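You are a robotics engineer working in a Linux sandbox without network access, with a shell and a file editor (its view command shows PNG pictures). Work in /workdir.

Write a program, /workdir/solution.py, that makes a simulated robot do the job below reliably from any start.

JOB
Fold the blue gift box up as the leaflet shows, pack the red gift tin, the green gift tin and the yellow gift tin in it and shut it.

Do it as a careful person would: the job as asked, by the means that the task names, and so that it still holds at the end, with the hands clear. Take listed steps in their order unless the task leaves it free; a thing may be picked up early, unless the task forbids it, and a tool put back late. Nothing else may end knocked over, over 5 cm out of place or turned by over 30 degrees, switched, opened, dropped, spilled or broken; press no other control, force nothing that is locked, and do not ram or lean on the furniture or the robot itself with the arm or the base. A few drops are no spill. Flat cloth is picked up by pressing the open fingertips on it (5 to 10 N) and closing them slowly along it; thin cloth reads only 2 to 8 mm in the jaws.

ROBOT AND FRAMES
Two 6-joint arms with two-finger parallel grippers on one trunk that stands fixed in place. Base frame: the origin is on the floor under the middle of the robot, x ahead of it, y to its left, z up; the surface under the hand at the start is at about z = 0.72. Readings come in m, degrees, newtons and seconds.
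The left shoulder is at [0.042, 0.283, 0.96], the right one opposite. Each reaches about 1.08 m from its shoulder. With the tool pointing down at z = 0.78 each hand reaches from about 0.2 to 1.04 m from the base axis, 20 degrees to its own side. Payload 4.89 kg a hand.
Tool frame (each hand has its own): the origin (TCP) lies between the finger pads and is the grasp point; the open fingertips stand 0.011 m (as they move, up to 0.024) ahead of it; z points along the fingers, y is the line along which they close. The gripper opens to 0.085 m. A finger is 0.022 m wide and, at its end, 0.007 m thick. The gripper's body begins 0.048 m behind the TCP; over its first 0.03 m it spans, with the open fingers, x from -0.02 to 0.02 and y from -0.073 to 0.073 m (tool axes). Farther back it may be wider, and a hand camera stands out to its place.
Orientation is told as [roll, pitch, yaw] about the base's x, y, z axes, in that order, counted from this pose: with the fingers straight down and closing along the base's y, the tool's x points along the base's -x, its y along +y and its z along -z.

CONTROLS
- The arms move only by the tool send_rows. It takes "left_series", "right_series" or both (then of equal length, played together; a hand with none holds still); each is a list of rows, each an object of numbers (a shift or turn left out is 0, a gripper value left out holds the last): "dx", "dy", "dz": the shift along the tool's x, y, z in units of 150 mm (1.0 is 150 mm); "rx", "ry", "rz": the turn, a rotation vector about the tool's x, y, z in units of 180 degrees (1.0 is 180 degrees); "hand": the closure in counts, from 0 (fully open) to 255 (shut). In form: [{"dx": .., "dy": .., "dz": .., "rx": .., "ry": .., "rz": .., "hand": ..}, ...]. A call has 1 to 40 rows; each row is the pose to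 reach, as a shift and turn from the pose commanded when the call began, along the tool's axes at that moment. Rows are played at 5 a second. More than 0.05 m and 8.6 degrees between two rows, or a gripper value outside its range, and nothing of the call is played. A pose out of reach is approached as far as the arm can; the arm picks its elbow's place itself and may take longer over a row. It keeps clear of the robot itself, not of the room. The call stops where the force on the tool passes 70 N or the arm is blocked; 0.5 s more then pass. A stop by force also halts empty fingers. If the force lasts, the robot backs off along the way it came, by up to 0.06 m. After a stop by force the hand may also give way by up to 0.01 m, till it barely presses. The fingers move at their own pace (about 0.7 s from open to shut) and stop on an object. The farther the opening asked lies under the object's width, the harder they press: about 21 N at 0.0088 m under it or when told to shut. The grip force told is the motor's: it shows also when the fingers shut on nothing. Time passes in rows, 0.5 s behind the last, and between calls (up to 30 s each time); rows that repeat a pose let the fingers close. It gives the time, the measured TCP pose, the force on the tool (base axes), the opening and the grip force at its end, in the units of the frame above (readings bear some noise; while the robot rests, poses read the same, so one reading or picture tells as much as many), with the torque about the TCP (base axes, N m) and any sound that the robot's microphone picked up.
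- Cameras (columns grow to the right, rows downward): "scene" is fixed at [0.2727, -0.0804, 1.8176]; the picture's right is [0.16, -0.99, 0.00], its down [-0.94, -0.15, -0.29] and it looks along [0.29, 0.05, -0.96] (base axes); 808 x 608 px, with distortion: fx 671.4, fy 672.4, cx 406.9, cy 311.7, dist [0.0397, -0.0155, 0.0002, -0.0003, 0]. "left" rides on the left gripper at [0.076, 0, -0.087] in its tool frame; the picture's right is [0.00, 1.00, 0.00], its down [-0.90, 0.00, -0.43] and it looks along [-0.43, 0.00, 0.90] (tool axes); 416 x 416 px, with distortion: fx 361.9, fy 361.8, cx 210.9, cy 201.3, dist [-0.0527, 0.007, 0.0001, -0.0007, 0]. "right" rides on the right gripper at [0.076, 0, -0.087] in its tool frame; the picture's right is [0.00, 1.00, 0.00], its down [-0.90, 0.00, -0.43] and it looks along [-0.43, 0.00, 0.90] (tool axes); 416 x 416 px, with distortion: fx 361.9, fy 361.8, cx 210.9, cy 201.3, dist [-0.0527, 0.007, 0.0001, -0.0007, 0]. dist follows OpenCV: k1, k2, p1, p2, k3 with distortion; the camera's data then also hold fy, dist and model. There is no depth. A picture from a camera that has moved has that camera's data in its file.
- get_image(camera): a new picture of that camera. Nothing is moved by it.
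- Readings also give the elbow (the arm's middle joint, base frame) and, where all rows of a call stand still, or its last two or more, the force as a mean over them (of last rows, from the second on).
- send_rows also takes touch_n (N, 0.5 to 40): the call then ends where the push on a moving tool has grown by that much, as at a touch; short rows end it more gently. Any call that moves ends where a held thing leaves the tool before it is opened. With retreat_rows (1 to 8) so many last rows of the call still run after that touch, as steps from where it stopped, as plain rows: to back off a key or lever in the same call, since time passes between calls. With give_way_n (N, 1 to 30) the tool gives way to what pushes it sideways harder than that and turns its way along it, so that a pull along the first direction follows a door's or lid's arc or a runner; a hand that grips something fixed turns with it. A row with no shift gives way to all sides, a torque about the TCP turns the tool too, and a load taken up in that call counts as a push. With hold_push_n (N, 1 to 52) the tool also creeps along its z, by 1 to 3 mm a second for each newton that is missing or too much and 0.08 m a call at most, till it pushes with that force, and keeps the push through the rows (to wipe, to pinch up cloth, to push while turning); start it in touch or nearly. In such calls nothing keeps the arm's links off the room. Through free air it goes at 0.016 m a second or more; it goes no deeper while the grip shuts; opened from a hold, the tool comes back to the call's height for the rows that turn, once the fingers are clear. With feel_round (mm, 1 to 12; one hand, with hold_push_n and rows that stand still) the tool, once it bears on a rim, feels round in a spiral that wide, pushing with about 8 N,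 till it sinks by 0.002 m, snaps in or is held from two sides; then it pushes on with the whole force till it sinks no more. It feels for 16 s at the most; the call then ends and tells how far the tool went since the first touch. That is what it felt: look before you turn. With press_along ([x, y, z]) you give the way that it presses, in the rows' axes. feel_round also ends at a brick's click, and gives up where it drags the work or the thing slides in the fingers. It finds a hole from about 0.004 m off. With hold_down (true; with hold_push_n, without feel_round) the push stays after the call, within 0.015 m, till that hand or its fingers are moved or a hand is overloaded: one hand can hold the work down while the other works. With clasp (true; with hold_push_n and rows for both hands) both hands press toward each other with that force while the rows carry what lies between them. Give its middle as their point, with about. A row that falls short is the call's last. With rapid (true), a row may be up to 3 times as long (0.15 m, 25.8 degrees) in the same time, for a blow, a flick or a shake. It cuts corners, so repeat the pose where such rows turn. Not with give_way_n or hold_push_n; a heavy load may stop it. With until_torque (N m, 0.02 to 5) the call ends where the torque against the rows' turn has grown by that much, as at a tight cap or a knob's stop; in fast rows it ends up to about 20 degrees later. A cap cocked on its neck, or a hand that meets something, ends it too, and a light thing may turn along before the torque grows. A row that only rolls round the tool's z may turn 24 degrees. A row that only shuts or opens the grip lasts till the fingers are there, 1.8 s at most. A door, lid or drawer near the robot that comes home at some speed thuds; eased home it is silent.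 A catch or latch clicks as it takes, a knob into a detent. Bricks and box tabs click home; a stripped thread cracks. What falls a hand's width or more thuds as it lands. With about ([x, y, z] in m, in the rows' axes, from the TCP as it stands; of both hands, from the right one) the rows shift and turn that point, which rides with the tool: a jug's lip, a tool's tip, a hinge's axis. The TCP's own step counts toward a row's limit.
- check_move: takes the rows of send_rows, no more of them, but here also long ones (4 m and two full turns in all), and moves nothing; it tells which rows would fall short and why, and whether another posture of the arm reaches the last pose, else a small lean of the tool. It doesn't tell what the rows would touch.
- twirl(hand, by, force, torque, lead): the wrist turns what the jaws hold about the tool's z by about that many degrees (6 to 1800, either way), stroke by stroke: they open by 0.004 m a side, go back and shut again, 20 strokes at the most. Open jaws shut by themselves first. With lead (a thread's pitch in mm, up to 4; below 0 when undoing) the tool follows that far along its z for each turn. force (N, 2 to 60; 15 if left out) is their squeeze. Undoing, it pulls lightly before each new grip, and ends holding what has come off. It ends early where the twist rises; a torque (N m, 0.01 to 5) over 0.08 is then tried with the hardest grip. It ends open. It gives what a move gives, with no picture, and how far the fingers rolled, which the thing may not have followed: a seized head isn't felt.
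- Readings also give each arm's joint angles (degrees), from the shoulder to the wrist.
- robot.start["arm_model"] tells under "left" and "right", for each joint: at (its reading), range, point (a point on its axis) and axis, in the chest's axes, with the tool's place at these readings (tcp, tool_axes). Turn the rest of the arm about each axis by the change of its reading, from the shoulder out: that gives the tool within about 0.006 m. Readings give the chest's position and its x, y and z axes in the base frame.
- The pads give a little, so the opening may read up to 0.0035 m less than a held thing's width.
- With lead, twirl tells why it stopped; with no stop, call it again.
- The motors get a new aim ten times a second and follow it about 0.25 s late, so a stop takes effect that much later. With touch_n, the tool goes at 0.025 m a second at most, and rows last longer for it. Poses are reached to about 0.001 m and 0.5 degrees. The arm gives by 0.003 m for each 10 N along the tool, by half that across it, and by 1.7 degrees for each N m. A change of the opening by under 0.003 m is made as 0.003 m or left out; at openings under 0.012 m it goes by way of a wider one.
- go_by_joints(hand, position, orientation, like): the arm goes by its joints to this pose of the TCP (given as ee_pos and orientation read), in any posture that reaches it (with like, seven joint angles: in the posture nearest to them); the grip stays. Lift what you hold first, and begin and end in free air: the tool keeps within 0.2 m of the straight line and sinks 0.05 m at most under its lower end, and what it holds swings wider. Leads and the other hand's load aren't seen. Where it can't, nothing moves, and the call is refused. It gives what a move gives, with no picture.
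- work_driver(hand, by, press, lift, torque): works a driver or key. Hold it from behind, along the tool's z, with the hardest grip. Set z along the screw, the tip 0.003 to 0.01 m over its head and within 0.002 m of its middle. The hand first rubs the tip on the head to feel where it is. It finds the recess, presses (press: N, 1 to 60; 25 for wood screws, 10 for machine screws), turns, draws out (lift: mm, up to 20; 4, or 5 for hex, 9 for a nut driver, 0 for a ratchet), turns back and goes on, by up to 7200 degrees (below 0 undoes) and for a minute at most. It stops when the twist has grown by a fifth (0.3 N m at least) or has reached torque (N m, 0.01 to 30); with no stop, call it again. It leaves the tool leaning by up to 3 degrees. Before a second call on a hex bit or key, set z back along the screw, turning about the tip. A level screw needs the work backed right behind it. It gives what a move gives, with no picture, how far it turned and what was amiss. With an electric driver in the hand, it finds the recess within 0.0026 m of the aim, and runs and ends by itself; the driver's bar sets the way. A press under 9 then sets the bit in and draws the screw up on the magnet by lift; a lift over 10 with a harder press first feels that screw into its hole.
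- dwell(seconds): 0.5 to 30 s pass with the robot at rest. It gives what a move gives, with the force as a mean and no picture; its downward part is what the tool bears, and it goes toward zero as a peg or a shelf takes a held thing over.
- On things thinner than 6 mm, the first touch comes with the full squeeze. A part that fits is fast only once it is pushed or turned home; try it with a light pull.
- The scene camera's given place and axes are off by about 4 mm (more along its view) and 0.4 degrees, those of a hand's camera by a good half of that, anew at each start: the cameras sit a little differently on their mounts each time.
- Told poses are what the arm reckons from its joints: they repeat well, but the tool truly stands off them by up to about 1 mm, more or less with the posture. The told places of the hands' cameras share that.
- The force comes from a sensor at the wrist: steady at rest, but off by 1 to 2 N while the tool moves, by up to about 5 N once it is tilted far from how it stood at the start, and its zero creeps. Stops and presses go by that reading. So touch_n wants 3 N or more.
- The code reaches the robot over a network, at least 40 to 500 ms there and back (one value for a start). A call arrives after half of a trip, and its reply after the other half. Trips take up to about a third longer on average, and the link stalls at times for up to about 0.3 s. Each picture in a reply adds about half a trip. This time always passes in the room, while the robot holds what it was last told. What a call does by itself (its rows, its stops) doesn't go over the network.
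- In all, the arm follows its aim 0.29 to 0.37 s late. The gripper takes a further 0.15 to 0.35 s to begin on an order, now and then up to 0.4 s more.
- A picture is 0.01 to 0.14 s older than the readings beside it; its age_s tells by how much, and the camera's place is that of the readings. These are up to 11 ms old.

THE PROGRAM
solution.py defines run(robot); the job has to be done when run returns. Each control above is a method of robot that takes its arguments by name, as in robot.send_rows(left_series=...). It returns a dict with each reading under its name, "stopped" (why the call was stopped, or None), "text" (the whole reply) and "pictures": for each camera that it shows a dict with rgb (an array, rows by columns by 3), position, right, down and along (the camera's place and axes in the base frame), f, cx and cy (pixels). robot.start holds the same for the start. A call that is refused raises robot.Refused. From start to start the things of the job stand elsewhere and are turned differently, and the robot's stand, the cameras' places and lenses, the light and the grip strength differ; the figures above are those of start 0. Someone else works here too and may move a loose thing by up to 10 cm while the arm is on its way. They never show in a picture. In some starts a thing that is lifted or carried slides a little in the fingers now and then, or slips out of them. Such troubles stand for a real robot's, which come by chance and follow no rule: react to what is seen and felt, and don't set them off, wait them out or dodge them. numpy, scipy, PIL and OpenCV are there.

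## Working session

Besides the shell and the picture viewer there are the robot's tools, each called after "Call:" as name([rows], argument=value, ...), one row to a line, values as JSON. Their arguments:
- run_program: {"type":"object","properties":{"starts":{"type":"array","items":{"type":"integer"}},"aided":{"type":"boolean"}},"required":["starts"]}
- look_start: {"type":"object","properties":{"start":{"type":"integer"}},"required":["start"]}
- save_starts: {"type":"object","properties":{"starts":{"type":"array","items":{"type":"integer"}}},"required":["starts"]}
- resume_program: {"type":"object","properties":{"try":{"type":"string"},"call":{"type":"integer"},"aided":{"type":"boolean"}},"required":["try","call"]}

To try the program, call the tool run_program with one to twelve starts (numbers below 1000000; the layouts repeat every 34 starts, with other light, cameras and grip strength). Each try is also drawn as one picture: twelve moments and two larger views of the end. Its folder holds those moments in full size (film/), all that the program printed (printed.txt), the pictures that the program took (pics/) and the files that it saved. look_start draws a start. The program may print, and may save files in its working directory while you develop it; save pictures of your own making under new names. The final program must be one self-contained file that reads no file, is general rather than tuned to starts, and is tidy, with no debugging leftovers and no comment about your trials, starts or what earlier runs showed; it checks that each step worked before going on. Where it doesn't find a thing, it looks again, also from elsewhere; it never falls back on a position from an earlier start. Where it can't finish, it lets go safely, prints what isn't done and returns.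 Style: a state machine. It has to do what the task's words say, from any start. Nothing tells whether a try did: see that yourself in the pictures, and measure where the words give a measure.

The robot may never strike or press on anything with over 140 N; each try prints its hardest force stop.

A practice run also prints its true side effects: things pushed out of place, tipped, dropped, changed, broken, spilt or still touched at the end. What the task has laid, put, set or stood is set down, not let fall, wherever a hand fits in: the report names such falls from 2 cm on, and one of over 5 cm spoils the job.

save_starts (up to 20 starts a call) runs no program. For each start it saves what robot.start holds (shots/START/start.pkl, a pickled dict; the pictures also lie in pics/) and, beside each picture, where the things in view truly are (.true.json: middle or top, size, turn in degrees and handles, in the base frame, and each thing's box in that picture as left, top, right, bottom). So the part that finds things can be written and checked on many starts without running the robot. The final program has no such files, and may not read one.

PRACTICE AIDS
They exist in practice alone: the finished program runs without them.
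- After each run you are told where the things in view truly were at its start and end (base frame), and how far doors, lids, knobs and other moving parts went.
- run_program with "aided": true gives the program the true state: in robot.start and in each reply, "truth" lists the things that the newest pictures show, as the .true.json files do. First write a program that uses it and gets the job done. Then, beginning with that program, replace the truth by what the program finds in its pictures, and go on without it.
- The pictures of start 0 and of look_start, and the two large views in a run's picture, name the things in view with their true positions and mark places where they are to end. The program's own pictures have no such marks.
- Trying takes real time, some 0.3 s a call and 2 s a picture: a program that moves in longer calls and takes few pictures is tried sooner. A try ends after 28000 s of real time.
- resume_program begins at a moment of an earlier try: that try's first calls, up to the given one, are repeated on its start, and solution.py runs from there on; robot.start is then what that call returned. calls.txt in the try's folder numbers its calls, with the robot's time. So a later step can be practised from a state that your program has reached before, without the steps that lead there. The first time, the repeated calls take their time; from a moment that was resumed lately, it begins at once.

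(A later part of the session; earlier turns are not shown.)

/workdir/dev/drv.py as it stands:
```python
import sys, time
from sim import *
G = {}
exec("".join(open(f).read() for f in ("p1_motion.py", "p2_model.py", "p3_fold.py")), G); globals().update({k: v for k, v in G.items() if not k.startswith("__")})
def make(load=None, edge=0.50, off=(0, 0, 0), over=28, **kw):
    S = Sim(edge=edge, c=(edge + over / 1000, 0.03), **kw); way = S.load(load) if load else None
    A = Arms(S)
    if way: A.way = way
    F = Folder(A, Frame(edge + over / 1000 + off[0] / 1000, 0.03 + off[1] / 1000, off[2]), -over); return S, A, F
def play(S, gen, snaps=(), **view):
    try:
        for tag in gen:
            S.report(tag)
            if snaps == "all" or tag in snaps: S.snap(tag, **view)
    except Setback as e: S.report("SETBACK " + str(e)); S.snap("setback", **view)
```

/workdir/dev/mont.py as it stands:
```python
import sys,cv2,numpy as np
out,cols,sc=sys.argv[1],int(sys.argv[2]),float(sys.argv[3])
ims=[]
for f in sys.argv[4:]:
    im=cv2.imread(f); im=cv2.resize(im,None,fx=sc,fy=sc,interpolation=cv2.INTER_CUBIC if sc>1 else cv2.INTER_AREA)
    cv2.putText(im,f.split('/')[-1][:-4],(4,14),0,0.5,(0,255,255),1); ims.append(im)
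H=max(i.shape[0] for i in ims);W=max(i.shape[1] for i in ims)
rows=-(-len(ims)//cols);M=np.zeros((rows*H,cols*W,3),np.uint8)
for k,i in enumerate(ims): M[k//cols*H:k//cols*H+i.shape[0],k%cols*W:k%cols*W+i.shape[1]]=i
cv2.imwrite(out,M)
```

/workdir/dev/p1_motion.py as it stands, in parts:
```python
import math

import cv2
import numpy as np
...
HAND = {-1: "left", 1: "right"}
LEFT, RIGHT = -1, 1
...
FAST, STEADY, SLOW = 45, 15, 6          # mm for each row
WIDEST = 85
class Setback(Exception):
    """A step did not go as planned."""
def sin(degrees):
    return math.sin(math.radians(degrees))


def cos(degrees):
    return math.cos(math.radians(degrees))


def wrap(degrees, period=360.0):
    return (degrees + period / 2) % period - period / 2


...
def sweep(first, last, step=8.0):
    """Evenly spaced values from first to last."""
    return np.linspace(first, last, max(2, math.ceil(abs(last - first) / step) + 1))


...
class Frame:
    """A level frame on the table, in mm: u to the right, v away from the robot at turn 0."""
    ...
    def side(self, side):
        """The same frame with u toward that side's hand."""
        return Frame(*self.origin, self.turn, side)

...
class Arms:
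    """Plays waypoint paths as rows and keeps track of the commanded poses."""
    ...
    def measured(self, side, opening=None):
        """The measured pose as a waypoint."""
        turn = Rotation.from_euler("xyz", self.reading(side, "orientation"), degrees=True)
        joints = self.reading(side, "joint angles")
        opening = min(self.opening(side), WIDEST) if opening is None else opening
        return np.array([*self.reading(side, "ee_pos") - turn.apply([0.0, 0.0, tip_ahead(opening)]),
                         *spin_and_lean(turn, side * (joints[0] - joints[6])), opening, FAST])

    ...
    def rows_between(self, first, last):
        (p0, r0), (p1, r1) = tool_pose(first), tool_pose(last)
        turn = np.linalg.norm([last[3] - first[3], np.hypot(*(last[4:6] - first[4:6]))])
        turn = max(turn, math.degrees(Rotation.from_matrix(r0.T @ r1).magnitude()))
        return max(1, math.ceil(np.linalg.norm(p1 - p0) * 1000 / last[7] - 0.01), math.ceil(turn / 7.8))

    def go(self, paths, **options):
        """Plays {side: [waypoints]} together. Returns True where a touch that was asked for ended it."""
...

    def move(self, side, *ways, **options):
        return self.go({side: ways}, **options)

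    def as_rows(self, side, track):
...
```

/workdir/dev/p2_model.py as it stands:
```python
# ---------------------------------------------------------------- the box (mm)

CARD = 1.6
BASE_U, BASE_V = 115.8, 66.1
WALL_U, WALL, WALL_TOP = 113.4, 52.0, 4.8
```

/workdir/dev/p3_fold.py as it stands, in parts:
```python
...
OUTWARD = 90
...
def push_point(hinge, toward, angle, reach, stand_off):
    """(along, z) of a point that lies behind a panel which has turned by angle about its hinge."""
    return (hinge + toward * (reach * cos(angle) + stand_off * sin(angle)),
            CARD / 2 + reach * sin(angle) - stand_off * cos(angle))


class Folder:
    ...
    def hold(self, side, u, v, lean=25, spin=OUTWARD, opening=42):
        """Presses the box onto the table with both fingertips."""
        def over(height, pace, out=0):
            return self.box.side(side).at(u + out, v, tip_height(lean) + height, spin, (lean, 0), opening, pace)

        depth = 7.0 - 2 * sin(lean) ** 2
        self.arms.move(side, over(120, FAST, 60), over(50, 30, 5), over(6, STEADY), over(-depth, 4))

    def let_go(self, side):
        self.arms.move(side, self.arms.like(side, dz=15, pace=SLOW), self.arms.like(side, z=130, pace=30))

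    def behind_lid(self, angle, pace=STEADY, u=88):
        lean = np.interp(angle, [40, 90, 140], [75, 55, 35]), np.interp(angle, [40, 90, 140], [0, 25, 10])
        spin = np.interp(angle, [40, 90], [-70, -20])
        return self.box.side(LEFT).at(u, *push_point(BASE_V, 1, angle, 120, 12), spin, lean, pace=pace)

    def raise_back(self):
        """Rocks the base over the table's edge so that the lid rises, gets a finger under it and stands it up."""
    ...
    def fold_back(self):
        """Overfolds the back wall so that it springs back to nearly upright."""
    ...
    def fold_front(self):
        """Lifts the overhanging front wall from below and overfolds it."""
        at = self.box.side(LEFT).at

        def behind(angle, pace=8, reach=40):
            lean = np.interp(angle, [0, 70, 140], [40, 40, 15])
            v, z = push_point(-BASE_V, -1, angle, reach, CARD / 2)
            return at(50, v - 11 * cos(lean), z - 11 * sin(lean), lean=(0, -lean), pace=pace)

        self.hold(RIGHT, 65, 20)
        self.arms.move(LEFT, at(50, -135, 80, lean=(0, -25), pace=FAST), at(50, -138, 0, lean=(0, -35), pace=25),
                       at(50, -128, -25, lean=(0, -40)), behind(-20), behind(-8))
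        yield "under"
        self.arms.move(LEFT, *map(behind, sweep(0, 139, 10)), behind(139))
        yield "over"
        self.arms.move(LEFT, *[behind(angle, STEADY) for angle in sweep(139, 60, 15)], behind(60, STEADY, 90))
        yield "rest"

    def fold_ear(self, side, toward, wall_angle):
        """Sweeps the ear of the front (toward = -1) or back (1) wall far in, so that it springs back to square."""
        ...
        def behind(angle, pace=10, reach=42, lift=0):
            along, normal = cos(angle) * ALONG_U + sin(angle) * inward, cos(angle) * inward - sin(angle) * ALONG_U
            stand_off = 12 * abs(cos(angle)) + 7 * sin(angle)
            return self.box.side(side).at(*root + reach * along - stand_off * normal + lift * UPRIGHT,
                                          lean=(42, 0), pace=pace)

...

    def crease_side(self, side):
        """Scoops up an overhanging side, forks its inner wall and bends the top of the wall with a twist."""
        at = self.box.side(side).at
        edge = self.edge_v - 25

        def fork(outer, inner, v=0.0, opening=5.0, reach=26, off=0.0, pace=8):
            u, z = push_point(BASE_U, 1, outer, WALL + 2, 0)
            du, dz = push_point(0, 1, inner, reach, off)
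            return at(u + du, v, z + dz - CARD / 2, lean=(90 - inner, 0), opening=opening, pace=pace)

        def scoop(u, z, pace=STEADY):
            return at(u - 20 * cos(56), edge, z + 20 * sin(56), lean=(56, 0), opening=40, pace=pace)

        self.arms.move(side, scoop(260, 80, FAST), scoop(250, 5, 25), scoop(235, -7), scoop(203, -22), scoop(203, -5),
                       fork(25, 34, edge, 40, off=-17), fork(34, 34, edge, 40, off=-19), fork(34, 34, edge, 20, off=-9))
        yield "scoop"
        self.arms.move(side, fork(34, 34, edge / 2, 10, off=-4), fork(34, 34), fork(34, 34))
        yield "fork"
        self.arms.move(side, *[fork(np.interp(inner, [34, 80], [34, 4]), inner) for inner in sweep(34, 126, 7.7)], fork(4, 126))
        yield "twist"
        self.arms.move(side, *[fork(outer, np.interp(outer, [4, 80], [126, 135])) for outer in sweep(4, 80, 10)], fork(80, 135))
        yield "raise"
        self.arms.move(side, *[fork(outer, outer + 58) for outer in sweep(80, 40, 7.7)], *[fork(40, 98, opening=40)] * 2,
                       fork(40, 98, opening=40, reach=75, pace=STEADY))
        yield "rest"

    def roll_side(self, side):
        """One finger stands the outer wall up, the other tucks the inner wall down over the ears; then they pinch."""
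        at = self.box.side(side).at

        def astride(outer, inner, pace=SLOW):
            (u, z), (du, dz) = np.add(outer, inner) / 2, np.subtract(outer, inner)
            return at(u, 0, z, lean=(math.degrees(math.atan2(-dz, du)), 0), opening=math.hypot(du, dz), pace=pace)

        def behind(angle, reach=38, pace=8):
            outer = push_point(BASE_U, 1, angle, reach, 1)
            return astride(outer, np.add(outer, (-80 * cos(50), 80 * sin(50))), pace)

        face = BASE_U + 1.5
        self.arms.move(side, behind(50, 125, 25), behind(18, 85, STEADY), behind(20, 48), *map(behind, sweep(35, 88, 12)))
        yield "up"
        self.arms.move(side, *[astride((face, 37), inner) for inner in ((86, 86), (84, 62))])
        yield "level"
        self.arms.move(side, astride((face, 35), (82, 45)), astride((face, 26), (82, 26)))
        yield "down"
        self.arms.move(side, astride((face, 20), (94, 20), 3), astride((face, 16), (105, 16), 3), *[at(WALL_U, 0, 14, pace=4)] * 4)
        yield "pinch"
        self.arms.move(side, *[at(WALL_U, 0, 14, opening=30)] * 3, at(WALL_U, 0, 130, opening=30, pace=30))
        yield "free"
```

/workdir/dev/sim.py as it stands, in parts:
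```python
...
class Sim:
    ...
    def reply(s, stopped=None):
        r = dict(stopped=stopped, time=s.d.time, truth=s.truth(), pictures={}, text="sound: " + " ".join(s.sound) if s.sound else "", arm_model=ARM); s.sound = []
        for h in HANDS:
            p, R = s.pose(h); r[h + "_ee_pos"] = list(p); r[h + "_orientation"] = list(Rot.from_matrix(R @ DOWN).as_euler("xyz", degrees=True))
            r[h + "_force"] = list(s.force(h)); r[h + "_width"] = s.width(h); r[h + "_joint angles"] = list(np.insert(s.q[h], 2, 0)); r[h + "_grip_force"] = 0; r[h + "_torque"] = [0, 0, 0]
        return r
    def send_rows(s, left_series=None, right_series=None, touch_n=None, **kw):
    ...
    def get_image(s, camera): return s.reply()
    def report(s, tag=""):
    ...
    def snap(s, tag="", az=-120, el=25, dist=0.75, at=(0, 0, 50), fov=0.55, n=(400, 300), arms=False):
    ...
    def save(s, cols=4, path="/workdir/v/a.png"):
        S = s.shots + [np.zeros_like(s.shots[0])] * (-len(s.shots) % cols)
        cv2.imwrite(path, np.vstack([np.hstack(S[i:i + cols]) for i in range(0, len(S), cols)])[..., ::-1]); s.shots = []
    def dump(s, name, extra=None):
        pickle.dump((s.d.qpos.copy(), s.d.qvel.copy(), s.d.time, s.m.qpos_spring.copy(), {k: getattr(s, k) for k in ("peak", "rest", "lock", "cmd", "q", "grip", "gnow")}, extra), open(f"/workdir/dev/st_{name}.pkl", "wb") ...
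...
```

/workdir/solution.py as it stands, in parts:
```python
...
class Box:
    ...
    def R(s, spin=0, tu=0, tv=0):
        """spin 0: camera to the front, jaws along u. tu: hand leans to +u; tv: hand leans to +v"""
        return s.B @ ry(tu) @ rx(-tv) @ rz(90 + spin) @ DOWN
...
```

View /workdir/v/a.png

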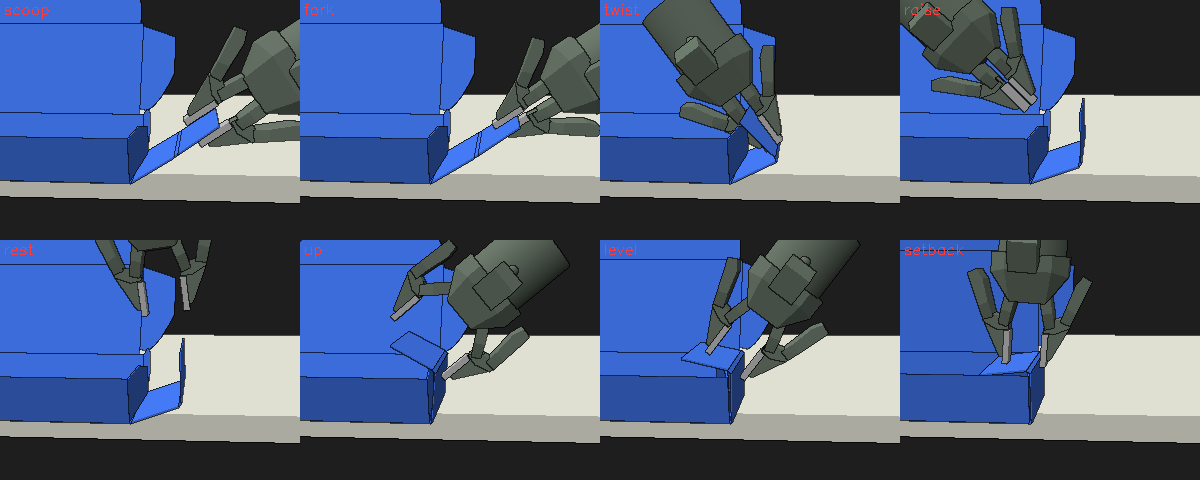

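```bash
cd /workdir/dev; python - <<'EOF'
s=open('p3_fold.py').read()
a=s.index("    def crease_side("); b=s.index("    def roll_side(")
s=s[:a]+'''    def crease_side(self, side):
        """Scoops up an overhanging side, takes its inner wall and bends the top of the wall with a twist."""
        at = self.box.side(side).at
        edge = self.edge_v - 25

        def fork(outer, inner, v=0.0, opening=0.0, reach=28, off=0.0, pace=8):
            u, z = np.sum([push_point(BASE_U, 1, outer, WALL, 0), push_point(0, 1, (outer + inner) / 2, WALL_TOP, 0),
                           push_point(0, 1, inner, reach, off), (0, -CARD)], 0)
            return at(u, v, z, lean=(90 - inner, 0), opening=opening, pace=pace)

        def scoop(u, z, pace=STEADY):
            return at(u - 20 * cos(56), edge, z + 20 * sin(56), lean=(56, 0), opening=40, pace=pace)

        self.arms.move(side, scoop(260, 80, FAST), scoop(250, 5, 25), scoop(235, -7), scoop(203, -22), scoop(203, -5),
                       fork(25, 34, edge, 40, off=-17), fork(34, 34, edge, 40, off=-19),
                       fork(34, 34, 0, 16, off=-7), *[fork(34, 34)] * 4)
        yield "fork"
        self.arms.move(side, *[fork(np.interp(inner, [34, 100], [34, 12]), inner) for inner in sweep(34, 128, 7.7)], fork(12, 128))
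        yield "twist"
        self.arms.move(side, *[fork(outer, np.interp(outer, [12, 76], [128, 135])) for outer in sweep(12, 76, 10)], fork(76, 135))
        yield "raise"
        self.arms.move(side, *[fork(outer, outer + 60) for outer in sweep(76, 38, 7.7)], *[fork(38, 98, opening=40)] * 3,
                       fork(38, 98, opening=40, reach=75, pace=STEADY))
        yield "rest"

    def press_ears(self, side, front, back):
        """Presses a side's ears down, which stands both walls upright and holds the box."""
        def on_ears(share, height=0.0, pace=4):
            ends = []
            for toward, angle in ((-1, front), (1, back)):
                angle += (90 - angle) * share
                ends.append((toward * (BASE_V + 47 * cos(angle) - 40 * sin(angle)), CARD / 2 + 47 * sin(angle) + 40 * cos(angle)))
            (v0, z0), (v1, z1) = ends
            return self.box.side(side).at(119, (v0 + v1) / 2, max(z0, z1) + height, OUTWARD, (12, 0), min(WIDEST, v1 - v0 - 7), pace)

        self.arms.move(side, on_ears(0, 80, FAST), on_ears(0, 12, 20), on_ears(0, 2), on_ears(0.5, 2), on_ears(1, 1), on_ears(1, -6))

'''+s[b:]
open('p3_fold.py','w').write(s)
EOF
cat > t3.py <<'EOF'
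from drv import *
S,A,F=make("ears",edge=0.45)
F.box=Frame(0.4787,0.0298,-0.9)
V=dict(az=-85,el=10,dist=0.62,at=(130,0,55),n=(300,240))
F.let_go(LEFT); F.hold(LEFT,50,10,25,opening=30)
play(S,F.crease_side(RIGHT),["twist","raise","rest"],**V)
F.let_go(LEFT); F.press_ears(LEFT,72,66); S.report("ears"); S.snap("ears",az=-160,el=15,dist=0.6,at=(-110,0,50),n=(300,240))
S.dump("pressed",A.way)
play(S,F.roll_side(RIGHT),["level","down","pinch","free"],**V)
S.dump("roll",A.way); S.save(4)
EOF
time python t3.py
```

```text
[fork t=122] [478.7, 29.9, 720.8] -90.9 0.0 {'fw': 72, 'bw': 65, 'lfe': 79, 'rfe': 77, 'lbe': 76, 'rbe': 78, 'llw': 14, 'row': 34} []
   touch {'l:pad>base': 21.6, 'r:pad>riw': 42.9}
   near {'table': (0, 'right:couplern', 'table', 118.2)}
[twist t=126] [478.7, 30.2, 720.8] -90.9 0.0 {'fw': 72, 'bw': 65, 'lfe': 79, 'rfe': 77, 'lbe': 76, 'rbe': 78, 'llw': 14, 'row': 16, 'rwt': 5, 'riw': 107} []
   touch {'l:pad>base': 21.6, 'r:pad>riw': 69.8}
[raise t=129] [478.7, 30.3, 720.8] -90.9 0.0 {'fw': 71, 'bw': 64, 'lfe': 79, 'rfe': 85, 'lbe': 76, 'rbe': 83, 'llw': 14, 'row': 77, 'riw': 57} []
   touch {'l:pad>base': 22.2, 'r:pad>riw': 64.6}
   near {'arms': (-10, 'left:w3', 'right:w3', 128.8)}
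[rest t=133] [478.7, 30.3, 720.8] -90.9 0.0 {'fw': 72, 'bw': 65, 'lfe': 79, 'rfe': 77, 'lbe': 76, 'rbe': 78, 'llw': 14, 'row': 39, 'riw': 56} []
   touch {'l:pad>base': 21.7, 'r:pad>riw': 51.9}
   near {'arms': (-14, 'left:w3', 'right:w3', 129.5)}
[ears t=139] [478.8, 30.0, 720.8] -90.9 0.0 {'fw': 85, 'bw': 86, 'lid': -1, 'lfe': 76, 'rfe': 81, 'lbe': 74, 'rbe': 82, 'llw': 11, 'row': 38, 'riw': 56} []
   touch {'l:pad>base': 5.0, 'l:pad>lfe': 17.9, 'l:pad>lbe': 15.4, 'l:couplerp>llw': 0.1}
[up t=144] [479.1, 29.0, 721.0] -90.8 0.2 {'fw': 91, 'bw': 90, 'lid': -4, 'lfe': 77, 'rfe': 89, 'lbe': 75, 'rbe': 89, 'llw': 4, 'row': 88, 'riw': 57} []
   touch {'l:pad>lfe': 16.6, 'l:pad>lbe': 15.3, 'l:couplerp>llw': 0.7, 'r:pad>row': 1.7}
[level t=146] [479.1, 29.6, 720.8] -90.8 0.0 {'fw': 91, 'bw': 90, 'lid': -4, 'lfe': 79, 'rfe': 89, 'lbe': 76, 'rbe': 89, 'llw': 4, 'row': 89, 'rwt': 3, 'riw': 81} []
   touch {'l:pad>lfe': 12.0, 'l:pad>lbe': 14.2, 'l:couplerp>llw': 0.8, 'r:pad>row': 1.5, 'r:pad>riw': 0.8}
[down t=148] [479.2, 29.5, 720.8] -90.9 0.0 {'fw': 91, 'bw': 90, 'lid': -4, 'lfe': 80, 'rfe': 90, 'lbe': 77, 'rbe': 89, 'llw': 3, 'row': 89, 'rwt': 22, 'riw': 113} []
   touch {'l:pad>lfe': 12.2, 'l:pad>lbe': 12.9, 'l:couplerp>llw': 0.8, 'r:pad>riw': 2.0, 'r:pad>row': 1.3}
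[pinch t=150] [479.4, 29.9, 720.8] -91.0 0.0 {'fw': 91, 'bw': 91, 'lid': -4, 'lfe': 83, 'rfe': 90, 'lbe': 79, 'rbe': 89, 'llw': 3, 'row': 90, 'rwt': 90, 'riw': 90} ['r']
   touch {'l:pad>lfe': 10.9, 'l:pad>lbe': 11.1, 'l:couplerp>llw': 0.8, 'r:pad>riw': 20.0, 'r:pad>row': 20.7}
[free t=152] [479.7, 29.8, 720.8] -91.0 0.0 {'fw': 91, 'bw': 91, 'lid': -4, 'lfe': 84, 'rfe': 90, 'lbe': 80, 'rbe': 89, 'llw': 3, 'row': 90, 'rwt': 90, 'riw': 90} ['r']
   touch {'l:pad>lfe': 11.1, 'l:pad>lbe': 9.9, 'l:couplerp>llw': 0.8}
real	0m7.168s
user	0m7.151s
sys	0m0.103s
```

View /workdir/v/a.png

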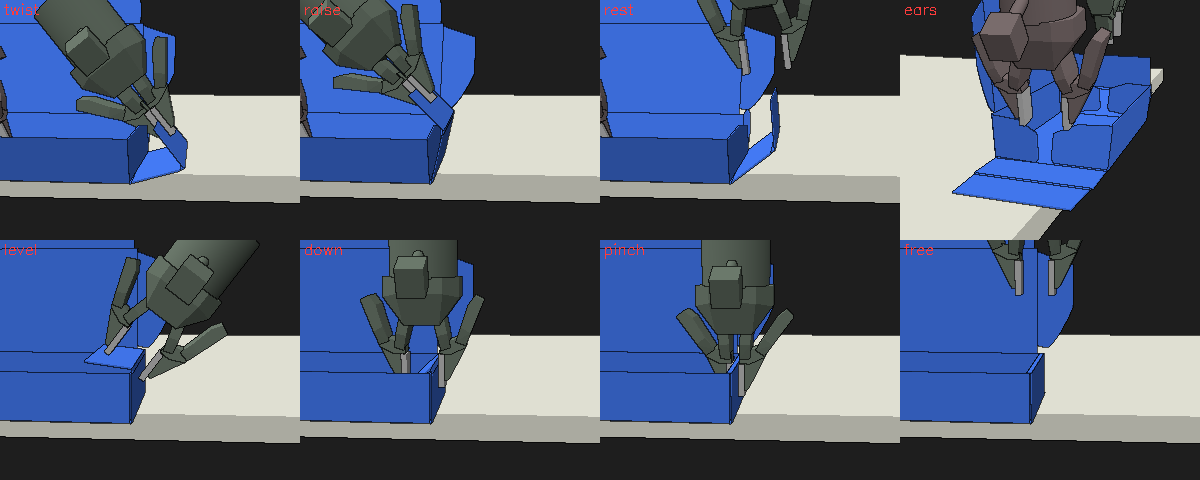

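```bash
cd /workdir/dev; python - <<'EOF'
s=open('p3_fold.py').read()
s=s.replace("[0, 70, 140], [40, 40, 15]","[0, 70, 140], [33, 33, 12]")
s=s.replace('''at(50, -135, 80, lean=(0, -25), pace=FAST), at(50, -138, 0, lean=(0, -35), pace=25),
                       at(50, -128, -25, lean=(0, -40)), behind(-20), behind(-8))''','''at(50, -135, 80, lean=(0, -20), pace=FAST), at(50, -137, -5, lean=(0, -25), pace=25),
                       at(50, -125, -28, lean=(0, -30)), behind(-35), behind(-20))''')
s=s.replace("self.arms.move(LEFT, *map(behind, sweep(0, 139, 10))","self.arms.move(LEFT, *map(behind, sweep(-10, 139, 10))")
s=s.replace("[12, 76], [128, 135])) for outer in sweep(12, 76, 10)], fork(76, 135))","[12, 70], [128, 125])) for outer in sweep(12, 70, 10)], fork(70, 125))")
s=s.replace("outer + 60) for outer in sweep(76, 38, 7.7)], *[fork(38, 98, opening=40)] * 3,\n                       fork(38, 98,","outer + 57) for outer in sweep(68, 36, 7.7)], *[fork(36, 93, opening=40)] * 3,\n                       fork(36, 93,")
s=s.replace("    def behind_lid(",'''    def slide(self, goal, points):
        """Presses both hands on the card at points {side: (u, v)} and slides it to the goal."""
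        start = self.box

        def on(frame, side, height, pace):
            way = frame.at(*points[side], CARD + height, pace=pace)
            way[3] = side * 45 + (frame.turn - (start.turn + goal.turn) / 2)
            return way

        frames = [Frame(*(start.origin + share * (goal.origin - start.origin)), start.turn + share * (goal.turn - start.turn))
                  for share in np.linspace(0, 1, 8)]
        self.arms.go({side: [on(start, side, 100, FAST), on(start, side, 8, 25), on(start, side, -3, 4)] +
                      [on(frame, side, -3, 10) for frame in frames] + [on(goal, side, 8, SLOW), on(goal, side, 120, 30)]
                      for side in HAND})
        self.box = goal

    def behind_lid(''')
open('p3_fold.py','w').write(s)
EOF
cat > x0.py <<'EOF'


class T:
    def __init__(s, robot, arms): s.r = robot; s.A = arms; s.T = {}; s.take(robot.start)
    def take(s, rep):
        t = rep.get("truth") or []
        if isinstance(t, dict): t = t["things"]
        s.new = {x["name"]: x for x in t}; s.T.update(s.new)
    def look(s, tag="", cams=("scene",)):
        new = {}
        for c in cams: s.take(s.r.get_image(camera=c)); new.update(s.new)
        s.new = new; s.show(tag)
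    def show(s, tag=""):
        b = s.new.get("blue gift box"); R = s.A.reply
        print(f"{tag} t={R['time']:.0f}", (b["centre"], b["yaw"], b["tilt"]) if b else None, " ".join(f"{s.ab(n)}={t['now']:.0f}" for n, t in s.new.items() if "now" in t and abs(t["now"]) > 1),
              "F", np.round(R["left_force"]).astype(int), np.round(R["right_force"]).astype(int), "clicks", s.A.clicks)
    def ab(s, n): return "".join(w[0] for w in n.split()[3:]) if len(n.split()) > 4 else n.split()[3]
    def angle(s, k): return next(t["now"] for n, t in s.T.items() if "now" in t and s.ab(n) == k)
    def frame(s): b = s.T["blue gift box"]; return Frame(*b["centre"][:2], wrap(b["yaw"] + 90))
    def play(s, gen, name, skip=()):
        for tag in gen:
            if tag not in skip: s.look(name + ":" + tag)
EOF
cat > x1.py <<'EOF'


def run(robot):
    A = Arms(robot); t = T(robot, A); EDGE = 0.555
    F = Folder(A, t.frame(), -28)
    def sync(): F.box = t.frame(); F.edge_v = (EDGE - F.box.origin[0]) * 1000
    F.slide(Frame(EDGE + 0.028, 0.0, 0), {LEFT: (-140, 30), RIGHT: (140, 30)}); t.look("slid"); sync()
    t.play(F.raise_back(), "raise"); sync()
    t.play(F.fold_back(), "back"); sync()
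    t.play(F.fold_front(), "front", ["under"]); sync()
    fw, bw = t.angle("fw"), t.angle("bw")
    t.play(F.fold_ear(LEFT, -1, fw), "lfe", ["over"]); t.play(F.fold_ear(LEFT, 1, bw), "lbe", ["over"])
    F.let_go(RIGHT); F.hold(LEFT, 50, 10, 28, opening=30)
    t.play(F.fold_ear(RIGHT, -1, fw), "rfe", ["over"]); t.play(F.fold_ear(RIGHT, 1, bw), "rbe", ["over"]); sync()
    t.play(F.crease_side(RIGHT), "crease")
    F.let_go(LEFT); F.press_ears(LEFT, fw, bw); t.look("pressed"); sync()
    t.play(F.roll_side(RIGHT), "roll")
    F.let_go(LEFT); t.look("end")
EOF
cat > t2.py <<'EOF'
from drv import *
S=Sim(edge=0.555,c=(0.694,0.019),yaw=-86.7)
src="".join(open(f).read() for f in ("p1_motion.py","p2_model.py","p3_fold.py","x0.py","x1.py"))
open("../solution.py","w").write(src)
H={}; exec(src,H); H["T"].show=lambda s,tag: S.report(tag)
H["run"](S)
EOF
time python t2.py | grep -v "touch" | cut -c1-200 | tail -32
```

```text
[slid t=8] [585.3, 0.3, 720.8] -89.8 0.0 {} []
[raise:rocked t=19] [582.2, 0.3, 734.1] -89.8 26.1 {'bw': 3, 'lid': 1, 'llw': 3} []
[raise:102 t=26] [587.6, -0.3, 720.9] -91.1 0.2 {'bw': 102, 'lid': 3, 'llw': 14} []
   near {'arm-card': (12, 'right:w3', 'rlw', 25.0)}
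[raise:rest t=31] [587.5, -0.4, 720.8] -91.1 0.0 {'bw': 50, 'llw': 16} []
   near {'arm-card': (12, 'right:w3', 'rlw', 25.7)}
[back:over t=44] [585.0, 0.1, 720.8] -90.2 0.0 {'bw': 135, 'lid': 3, 'llw': 14} []
[back:rest t=53] [585.0, 0.1, 720.8] -90.2 0.0 {'bw': 63, 'llw': 14} []
[front:over t=68] [587.4, 0.1, 720.8] -91.4 0.0 {'fw': 134, 'bw': 63, 'llw': 14} []
[front:rest t=70] [587.4, 0.1, 720.8] -91.4 0.0 {'fw': 71, 'bw': 63, 'llw': 14} []
[lfe:rest t=81] [587.4, 0.1, 720.8] -91.4 0.0 {'fw': 71, 'bw': 63, 'lfe': 77, 'llw': 14} []
[lbe:rest t=90] [587.3, 0.1, 720.8] -91.4 0.0 {'fw': 71, 'bw': 64, 'lfe': 77, 'lbe': 77, 'llw': 14} []
[rfe:rest t=108] [587.4, 0.1, 720.8] -91.4 0.0 {'fw': 71, 'bw': 64, 'lfe': 77, 'rfe': 77, 'lbe': 77, 'llw': 14} []
[rbe:rest t=118] [587.3, 0.1, 720.8] -91.4 0.0 {'fw': 71, 'bw': 64, 'lfe': 77, 'rfe': 77, 'lbe': 77, 'rbe': 77, 'llw': 14} []
[crease:fork t=125] [587.4, 0.2, 720.8] -91.4 0.0 {'fw': 71, 'bw': 64, 'lfe': 77, 'rfe': 77, 'lbe': 77, 'rbe': 77, 'llw': 14, 'row': 34} []
   near {'table': (0, 'right:linkn', 'table', 120.3)}
[crease:twist t=128] [587.4, 0.5, 720.8] -91.4 0.0 {'fw': 71, 'bw': 64, 'lfe': 77, 'rfe': 77, 'lbe': 77, 'rbe': 77, 'llw': 14, 'row': 16, 'rwt': 5, 'riw': 107} []
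[crease:raise t=132] [587.4, 0.6, 720.8] -91.4 0.0 {'fw': 71, 'bw': 64, 'lfe': 77, 'rfe': 82, 'lbe': 77, 'rbe': 80, 'llw': 14, 'row': 71, 'riw': 54} []
[crease:rest t=136] [587.4, 0.6, 720.8] -91.4 0.0 {'fw': 71, 'bw': 64, 'lfe': 77, 'rfe': 77, 'lbe': 77, 'rbe': 77, 'llw': 14, 'row': 35, 'riw': 56} []
[pressed t=141] [587.4, 0.3, 720.8] -91.3 0.0 {'fw': 85, 'bw': 86, 'lfe': 75, 'rfe': 79, 'lbe': 75, 'rbe': 81, 'llw': 12, 'row': 35, 'riw': 56} []
[roll:up t=146] [587.8, -0.8, 721.1] -91.1 0.2 {'fw': 91, 'bw': 90, 'lid': -3, 'lfe': 74, 'rfe': 89, 'lbe': 76, 'rbe': 89, 'llw': 5, 'row': 88, 'riw': 57} []
[roll:level t=148] [587.9, -0.3, 720.8] -91.1 0.0 {'fw': 91, 'bw': 90, 'lid': -4, 'lfe': 75, 'rfe': 89, 'lbe': 78, 'rbe': 89, 'llw': 4, 'row': 90, 'rwt': 3, 'riw': 80} []
[roll:down t=150] [587.9, -0.4, 720.8] -91.1 0.0 {'fw': 91, 'bw': 90, 'lid': -4, 'lfe': 76, 'rfe': 90, 'lbe': 79, 'rbe': 89, 'llw': 4, 'row': 90, 'rwt': 21, 'riw': 113} []
[roll:pinch t=152] [587.9, -0.0, 720.8] -91.2 0.0 {'fw': 91, 'bw': 90, 'lid': -4, 'lfe': 78, 'rfe': 89, 'lbe': 81, 'rbe': 89, 'llw': 4, 'row': 90, 'rwt': 90, 'riw': 90} ['r']
[roll:free t=154] [587.9, -0.2, 720.8] -91.2 0.0 {'fw': 91, 'bw': 90, 'lid': -4, 'lfe': 79, 'rfe': 89, 'lbe': 82, 'rbe': 89, 'llw': 4, 'row': 90, 'rwt': 90, 'riw': 90} ['r']
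[end t=156] [588.1, -0.1, 720.8] -91.3 0.0 {'fw': 85, 'bw': 85, 'lfe': 77, 'rfe': 89, 'lbe': 77, 'rbe': 89, 'llw': 14, 'row': 90, 'rwt': 90, 'riw': 90} ['r']
real	0m25.692s
user	0m25.820s
sys	0m0.048s
```

```bash
cd /workdir/dev; sed -i 's/EDGE + 0.028/EDGE + 0.018/' x1.py; sed -i 's/edge = self.edge_v - 25/edge = self.edge_v - 27/' p3_fold.py; cat p1_motion.py p2_model.py p3_fold.py x0.py x1.py > ../solution.py
```

```text
(no output)
```

Call:
run_program(starts=[31], aided=true)

```text
start 31: the program crashed; ended at 34 s after 11 calls; force stops 0; side effects: tin gift left dust is still touched; picture: runs/011_start31/film.png
truly, at the start (base frame, m): blue gift box middle [0.694, 0.019, 0.721], turned -87.0 degrees; red gift tin middle [0.671, -0.384, 0.731], turned 179.0 degrees; blue gift box inside top [0.698, 0.02, 0.722], turned -87.0 degrees; green gift tin middle [0.825, -0.295, 0.731], turned -81.0 degrees; yellow gift tin middle [0.856, 0.404, 0.731], turned 53.0 degrees; blue gift box right front ear middle [0.61, -0.127, 0.721], turned to -0.0 degrees (shut 90.0, open 0.0); blue gift box left inner wall middle [0.685, 0.217, 0.721], turned to 0.0 degrees (shut 90.0, open 0.0); blue gift box right inner wall middle [0.703, -0.179, 0.721], turned to 0.0 degrees (shut 90.0, open 0.0); blue gift box left wall top middle [0.686, 0.189, 0.721], turned to 0.0 degrees (shut 90.0, open 0.0); blue gift box right wall top middle [0.701, -0.151, 0.721], turned to 0.0 degrees (shut 90.0, open 0.0); blue gift box left outer wall middle [0.687, 0.161, 0.721], turned to 0.0 degrees (shut 90.0, open 0.0); blue gift box right outer wall middle [0.7, -0.122, 0.721], turned to 0.0 degrees (shut 90.0, open 0.0); blue gift box left front ear middle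 [0.597, 0.158, 0.721], turned to -0.0 degrees (shut 90.0, open 0.0); blue gift box left back ear middle [0.778, 0.166, 0.721], turned to 0.0 degrees (shut 90.0, open 0.0); blue gift box front wall middle [0.602, 0.015, 0.721], turned to 0.0 degrees (shut 90.0, open 0.0); blue gift box right back ear middle [0.791, -0.119, 0.721], turned to 0.0 degrees (shut 90.0, open 0.0)
truly, at the end (base frame, m): blue gift box middle [0.574, 0.0, 0.721], turned -90.0 degrees; red gift tin middle [0.671, -0.384, 0.731], turned 179.0 degrees; blue gift box inside top [0.578, 0.0, 0.722], turned -90.0 degrees; green gift tin middle [0.825, -0.295, 0.731], turned -81.0 degrees; yellow gift tin middle [0.856, 0.404, 0.731], turned 53.0 degrees; blue gift box left lid wing middle [0.719, 0.127, 0.812], turned to 13.0 degrees (shut 90.0, open 0.0); blue gift box right outer wall middle [0.575, -0.142, 0.721], turned to 0.1 degrees (shut 90.0, open 0.0); blue gift box left back ear middle [0.657, 0.143, 0.739], turned to 0.0 degrees (shut 90.0, open 0.0); blue gift box right front ear middle [0.484, -0.142, 0.721], turned to 0.0 degrees (shut 90.0, open 0.0); blue gift box lid middle [0.72, 0.001, 0.806], turned to 1.0 degrees (shut 90.0, open 0.0); blue gift box front wall middle [0.482, 0.0, 0.721], turned to 0.0 degrees (shut 90.0, open 0.0); blue gift box right back ear middle [0.658, -0.142, 0.739], turned to 0.0 degrees (shut 90.0, open 0.0); blue gift box back wall middle [0.658, 0.001, 0.74], turned to 46.3 degrees (shut 90.0, open 0.0); blue gift box right inner wall middle [0.575, -0.198, 0.721], turned to -0.0 degrees (shut 90.0, open 0.0); blue gift box tuck flap middle [0.78, 0.001, 0.871], turned to 0.0 degrees (shut 90.0, open 0.0); blue gift box right lid wing middle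 [0.723, -0.126, 0.809], turned to 0.0 degrees (shut 90.0, open 0.0)
truly, parts that move: blue gift box right front ear turns from 90 (shut) to 0 (open) degrees: -0 at the start, -0 to -0 on the way, 0 at the end; blue gift box left inner wall turns from 90 (shut) to 0 (open) degrees: 0 at the start, 0 to 0 on the way, -0 at the end; blue gift box right inner wall turns from 90 (shut) to 0 (open) degrees: 0 at the start, 0 to 0 on the way, -0 at the end; blue gift box left wall top turns from 90 (shut) to 0 (open) degrees: 0 at the start, 0 to 0.1 on the way, 0.1 at the end; blue gift box right wall top turns from 90 (shut) to 0 (open) degrees: 0 at the start, 0 to 0.1 on the way, 0.1 at the end; blue gift box left outer wall turns from 90 (shut) to 0 (open) degrees: 0 at the start, 0 to 0 on the way, 0 at the end; blue gift box right outer wall turns from 90 (shut) to 0 (open) degrees: 0 at the start, 0 to 0.1 on the way, 0.1 at the end; blue gift box left front ear turns from 90 (shut) to 0 (open) degrees: -0 at the start, -0 to -0 on the way, 0 at the end
slid t=8 ([0.575, 0.001, 0.721], -90.0, 0)  F [-1  0  0] [0 0 0] clicks 0
raise:rocked t=21 ([0.574, 0.0, 0.733], -91.0, 26) llw=6 bw=1 F [ 4 10  2] [-10  -1  18] clicks 0
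raise:102 t=28 ([0.575, 0.001, 0.721], -90.0, 1) llw=12 lid=8 bw=96 F [3 4 2] [-2 -1 14] clicks 0
Traceback (most recent call last):
  File "solution.py", line 389, in run
    t.play(F.raise_back(), "raise"); sync()
    ~~~~~~^^^^^^^^^^^^^^^^^^^^^^^^^
  File "solution.py", line 380, in play
    for tag in gen:
               ^^^
  File "solution.py", line 249, in raise_back
    self.let_go(RIGHT)
    ~~~~~~~~~~~^^^^^^^
  File "solution.py", line 212, in let_go
    self.arms.move(side, self.arms.like(side, dz=15, pace=SLOW), self.arms.like(side, z=130, pace=30))
    ~~~~~~~~~~~~~~^^^^^^^^^^^^^^^^^^^^^^^^^^^^^^^^^^^^^^^^^^^^^^^^^^^^^^^^^^^^^^^^^^^^^^^^^^^^^^^^^^^^
  File "solution.py", line 160, in move
    return self.go({side: ways}, **options)
           ~~~~~~~^^^^^^^^^^^^^^^^^^^^^^^^^
  File "solution.py", line 156, in go
    raise Setback(f"a move was stopped: {stopped}")
<run_path>.Setback: a move was stopped: stopped in row 4 (right hand): the held thing left the tool; the commanded pose is now the measured one
```

```bash
cd /workdir; cat runs/011_start31/calls.txt | cut -c1-220; ls runs/011_start31/pics; python dev/mont.py v/a.png 2 0.9 runs/011_start31/pics/*scene.png
```

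```text
1 7.5 s send_rows
2 8.0 s get_image
3 12.5 s send_rows
4 18.9 s send_rows
5 20.8 s send_rows
6 21.0 s get_image
7 23.6 s send_rows
8 28.0 s send_rows
9 28.2 s get_image
10 31.9 s send_rows
11 33.4 s send_rows
000_left.json
000_left.png
000_right.json
000_right.png
000_scene.json
000_scene.png
003_scene.json
003_scene.png
008_scene.json
008_scene.png
012_scene.json
012_scene.png
```

View /workdir/v/a.png

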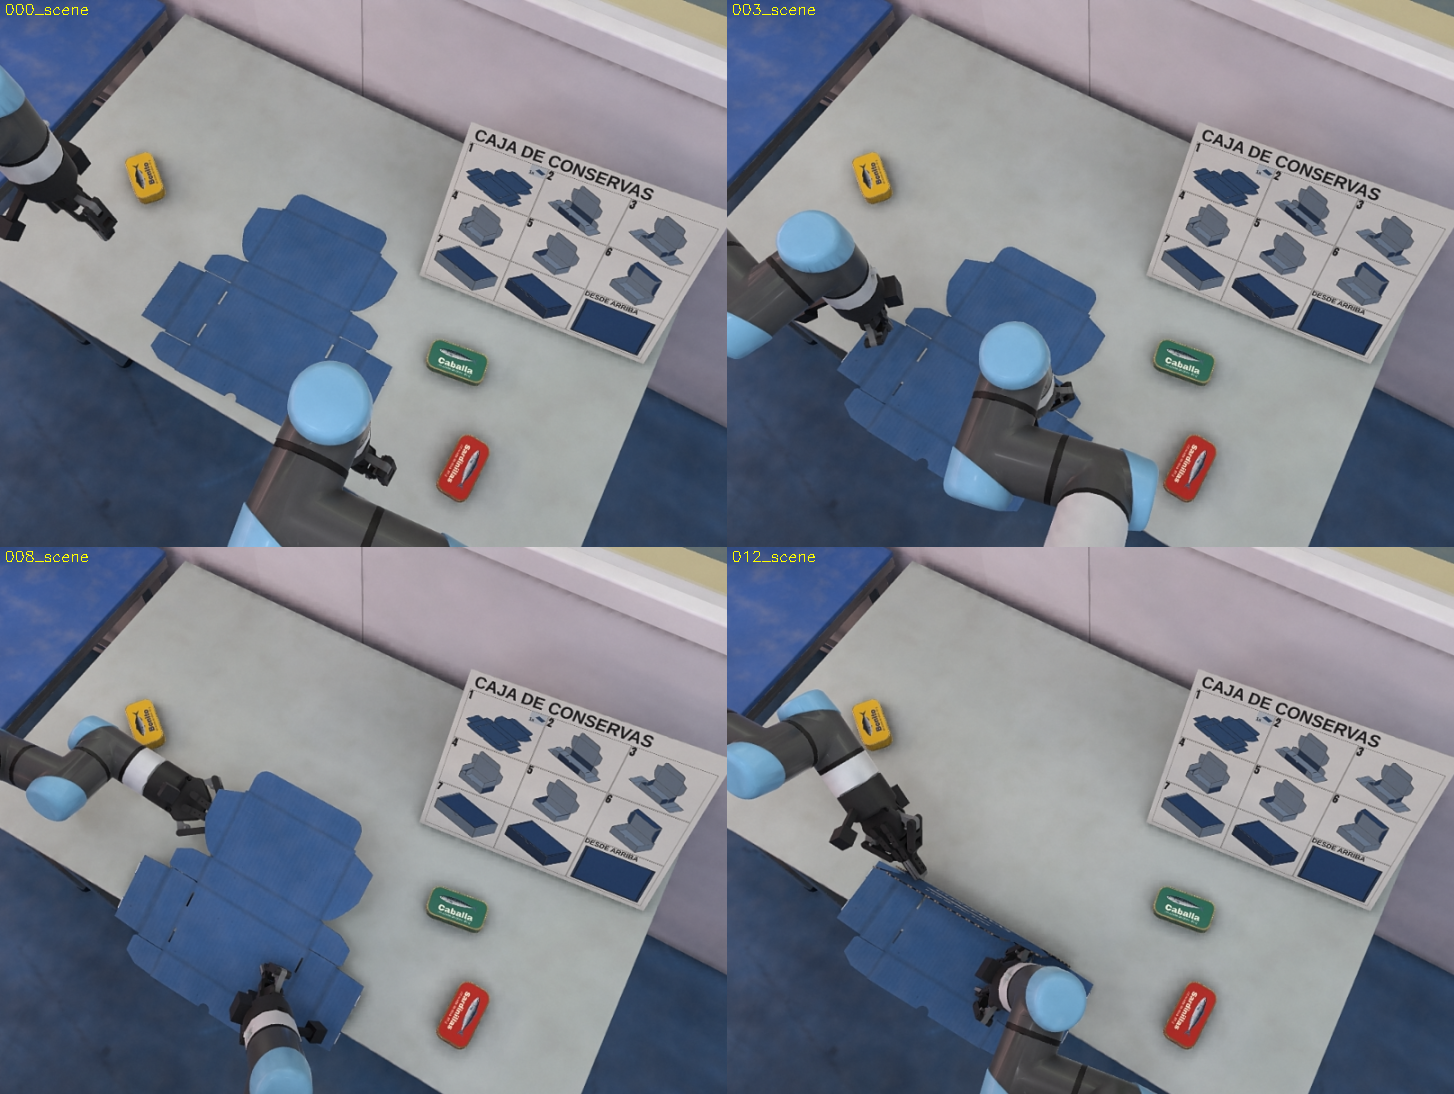

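```bash
cd /workdir/dev; python - <<'EOF'
s=open('p1_motion.py').read()
a=s.index("    def go("); b=s.index("    def move(")
s=s[:a]+'''    def go(self, paths, carrying=False, **options):
        """Plays {side: [waypoints]} together. Returns True where a touch that was asked for ended it."""
        tracks = {side: [] for side in paths}
        now = {side: self.way[side] for side in paths}
        for index in range(max(map(len, paths.values()))):
            goal = {side: path[min(index, len(path) - 1)] for side, path in paths.items()}
            count = max(self.rows_between(now[side], goal[side]) for side in paths)
            for side in paths:
                tracks[side] += list(np.linspace(now[side], goal[side], count + 1)[1:])
            now = goal
        for first in range(0, max(map(len, tracks.values())), 40):
            part = {side: track[first:first + 40] for side, track in tracks.items()}
            series = {f"{HAND[side]}_series": self.as_rows(side, track) for side, track in part.items()}
            self.reply = self.robot.send_rows(**series, **options)
            self.clicks += "click" in self.reply["text"]
            stopped = self.reply["stopped"]
            if not stopped:
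                self.way.update({side: track[-1] for side, track in part.items()})
                continue
            row = re.search(r"row (\\d+)", stopped)
            row = first + (int(row[1]) - 1 if row else 0)
            self.way.update({side: self.measured(side, track[row][6]) for side, track in tracks.items()})
            if "as much as was asked" in stopped:
                return True
            if "left the tool" in stopped and not carrying:
                return self.go({side: track[row:] for side, track in tracks.items()}, **options)
            raise Setback(f"a move was stopped: {stopped}")
        return False

'''+s[b:]
s=s.replace("import math\n","import math\nimport re\n")
open('p1_motion.py','w').write(s)
EOF
cat > x1.py <<'EOF'


def run(robot):
    A = Arms(robot); t = T(robot, A); EDGE = 0.555
    A.way[LEFT][6] = 0; print(np.round(A.way[LEFT], 3), np.round(A.way[RIGHT], 3))
    F = Folder(A, None, -28)
    def sync(): F.box = t.frame(); F.edge_v = (EDGE - F.box.origin[0]) * 1000
    F.let_go(RIGHT); t.look("start"); sync()
    t.play(F.fold_back(), "back"); sync()
    t.play(F.fold_front(), "front", ["under"]); sync()
    fw, bw = t.angle("fw"), t.angle("bw")
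    t.play(F.fold_ear(LEFT, -1, fw), "lfe"); t.play(F.fold_ear(LEFT, 1, bw), "lbe", ["over"])
    F.let_go(RIGHT); F.hold(LEFT, 50, 10, 28, opening=30)
    t.play(F.fold_ear(RIGHT, -1, fw), "rfe", ["over"]); t.play(F.fold_ear(RIGHT, 1, bw), "rbe", ["over"]); sync()
    t.play(F.crease_side(RIGHT), "crease")
    F.let_go(LEFT); F.press_ears(LEFT, fw, bw); t.look("pressed"); sync()
    t.play(F.roll_side(RIGHT), "roll")
    F.let_go(LEFT); t.look("end")
EOF
cat p1_motion.py p2_model.py p3_fold.py x0.py x1.py > ../solution.py
```

```text
(no output)
```

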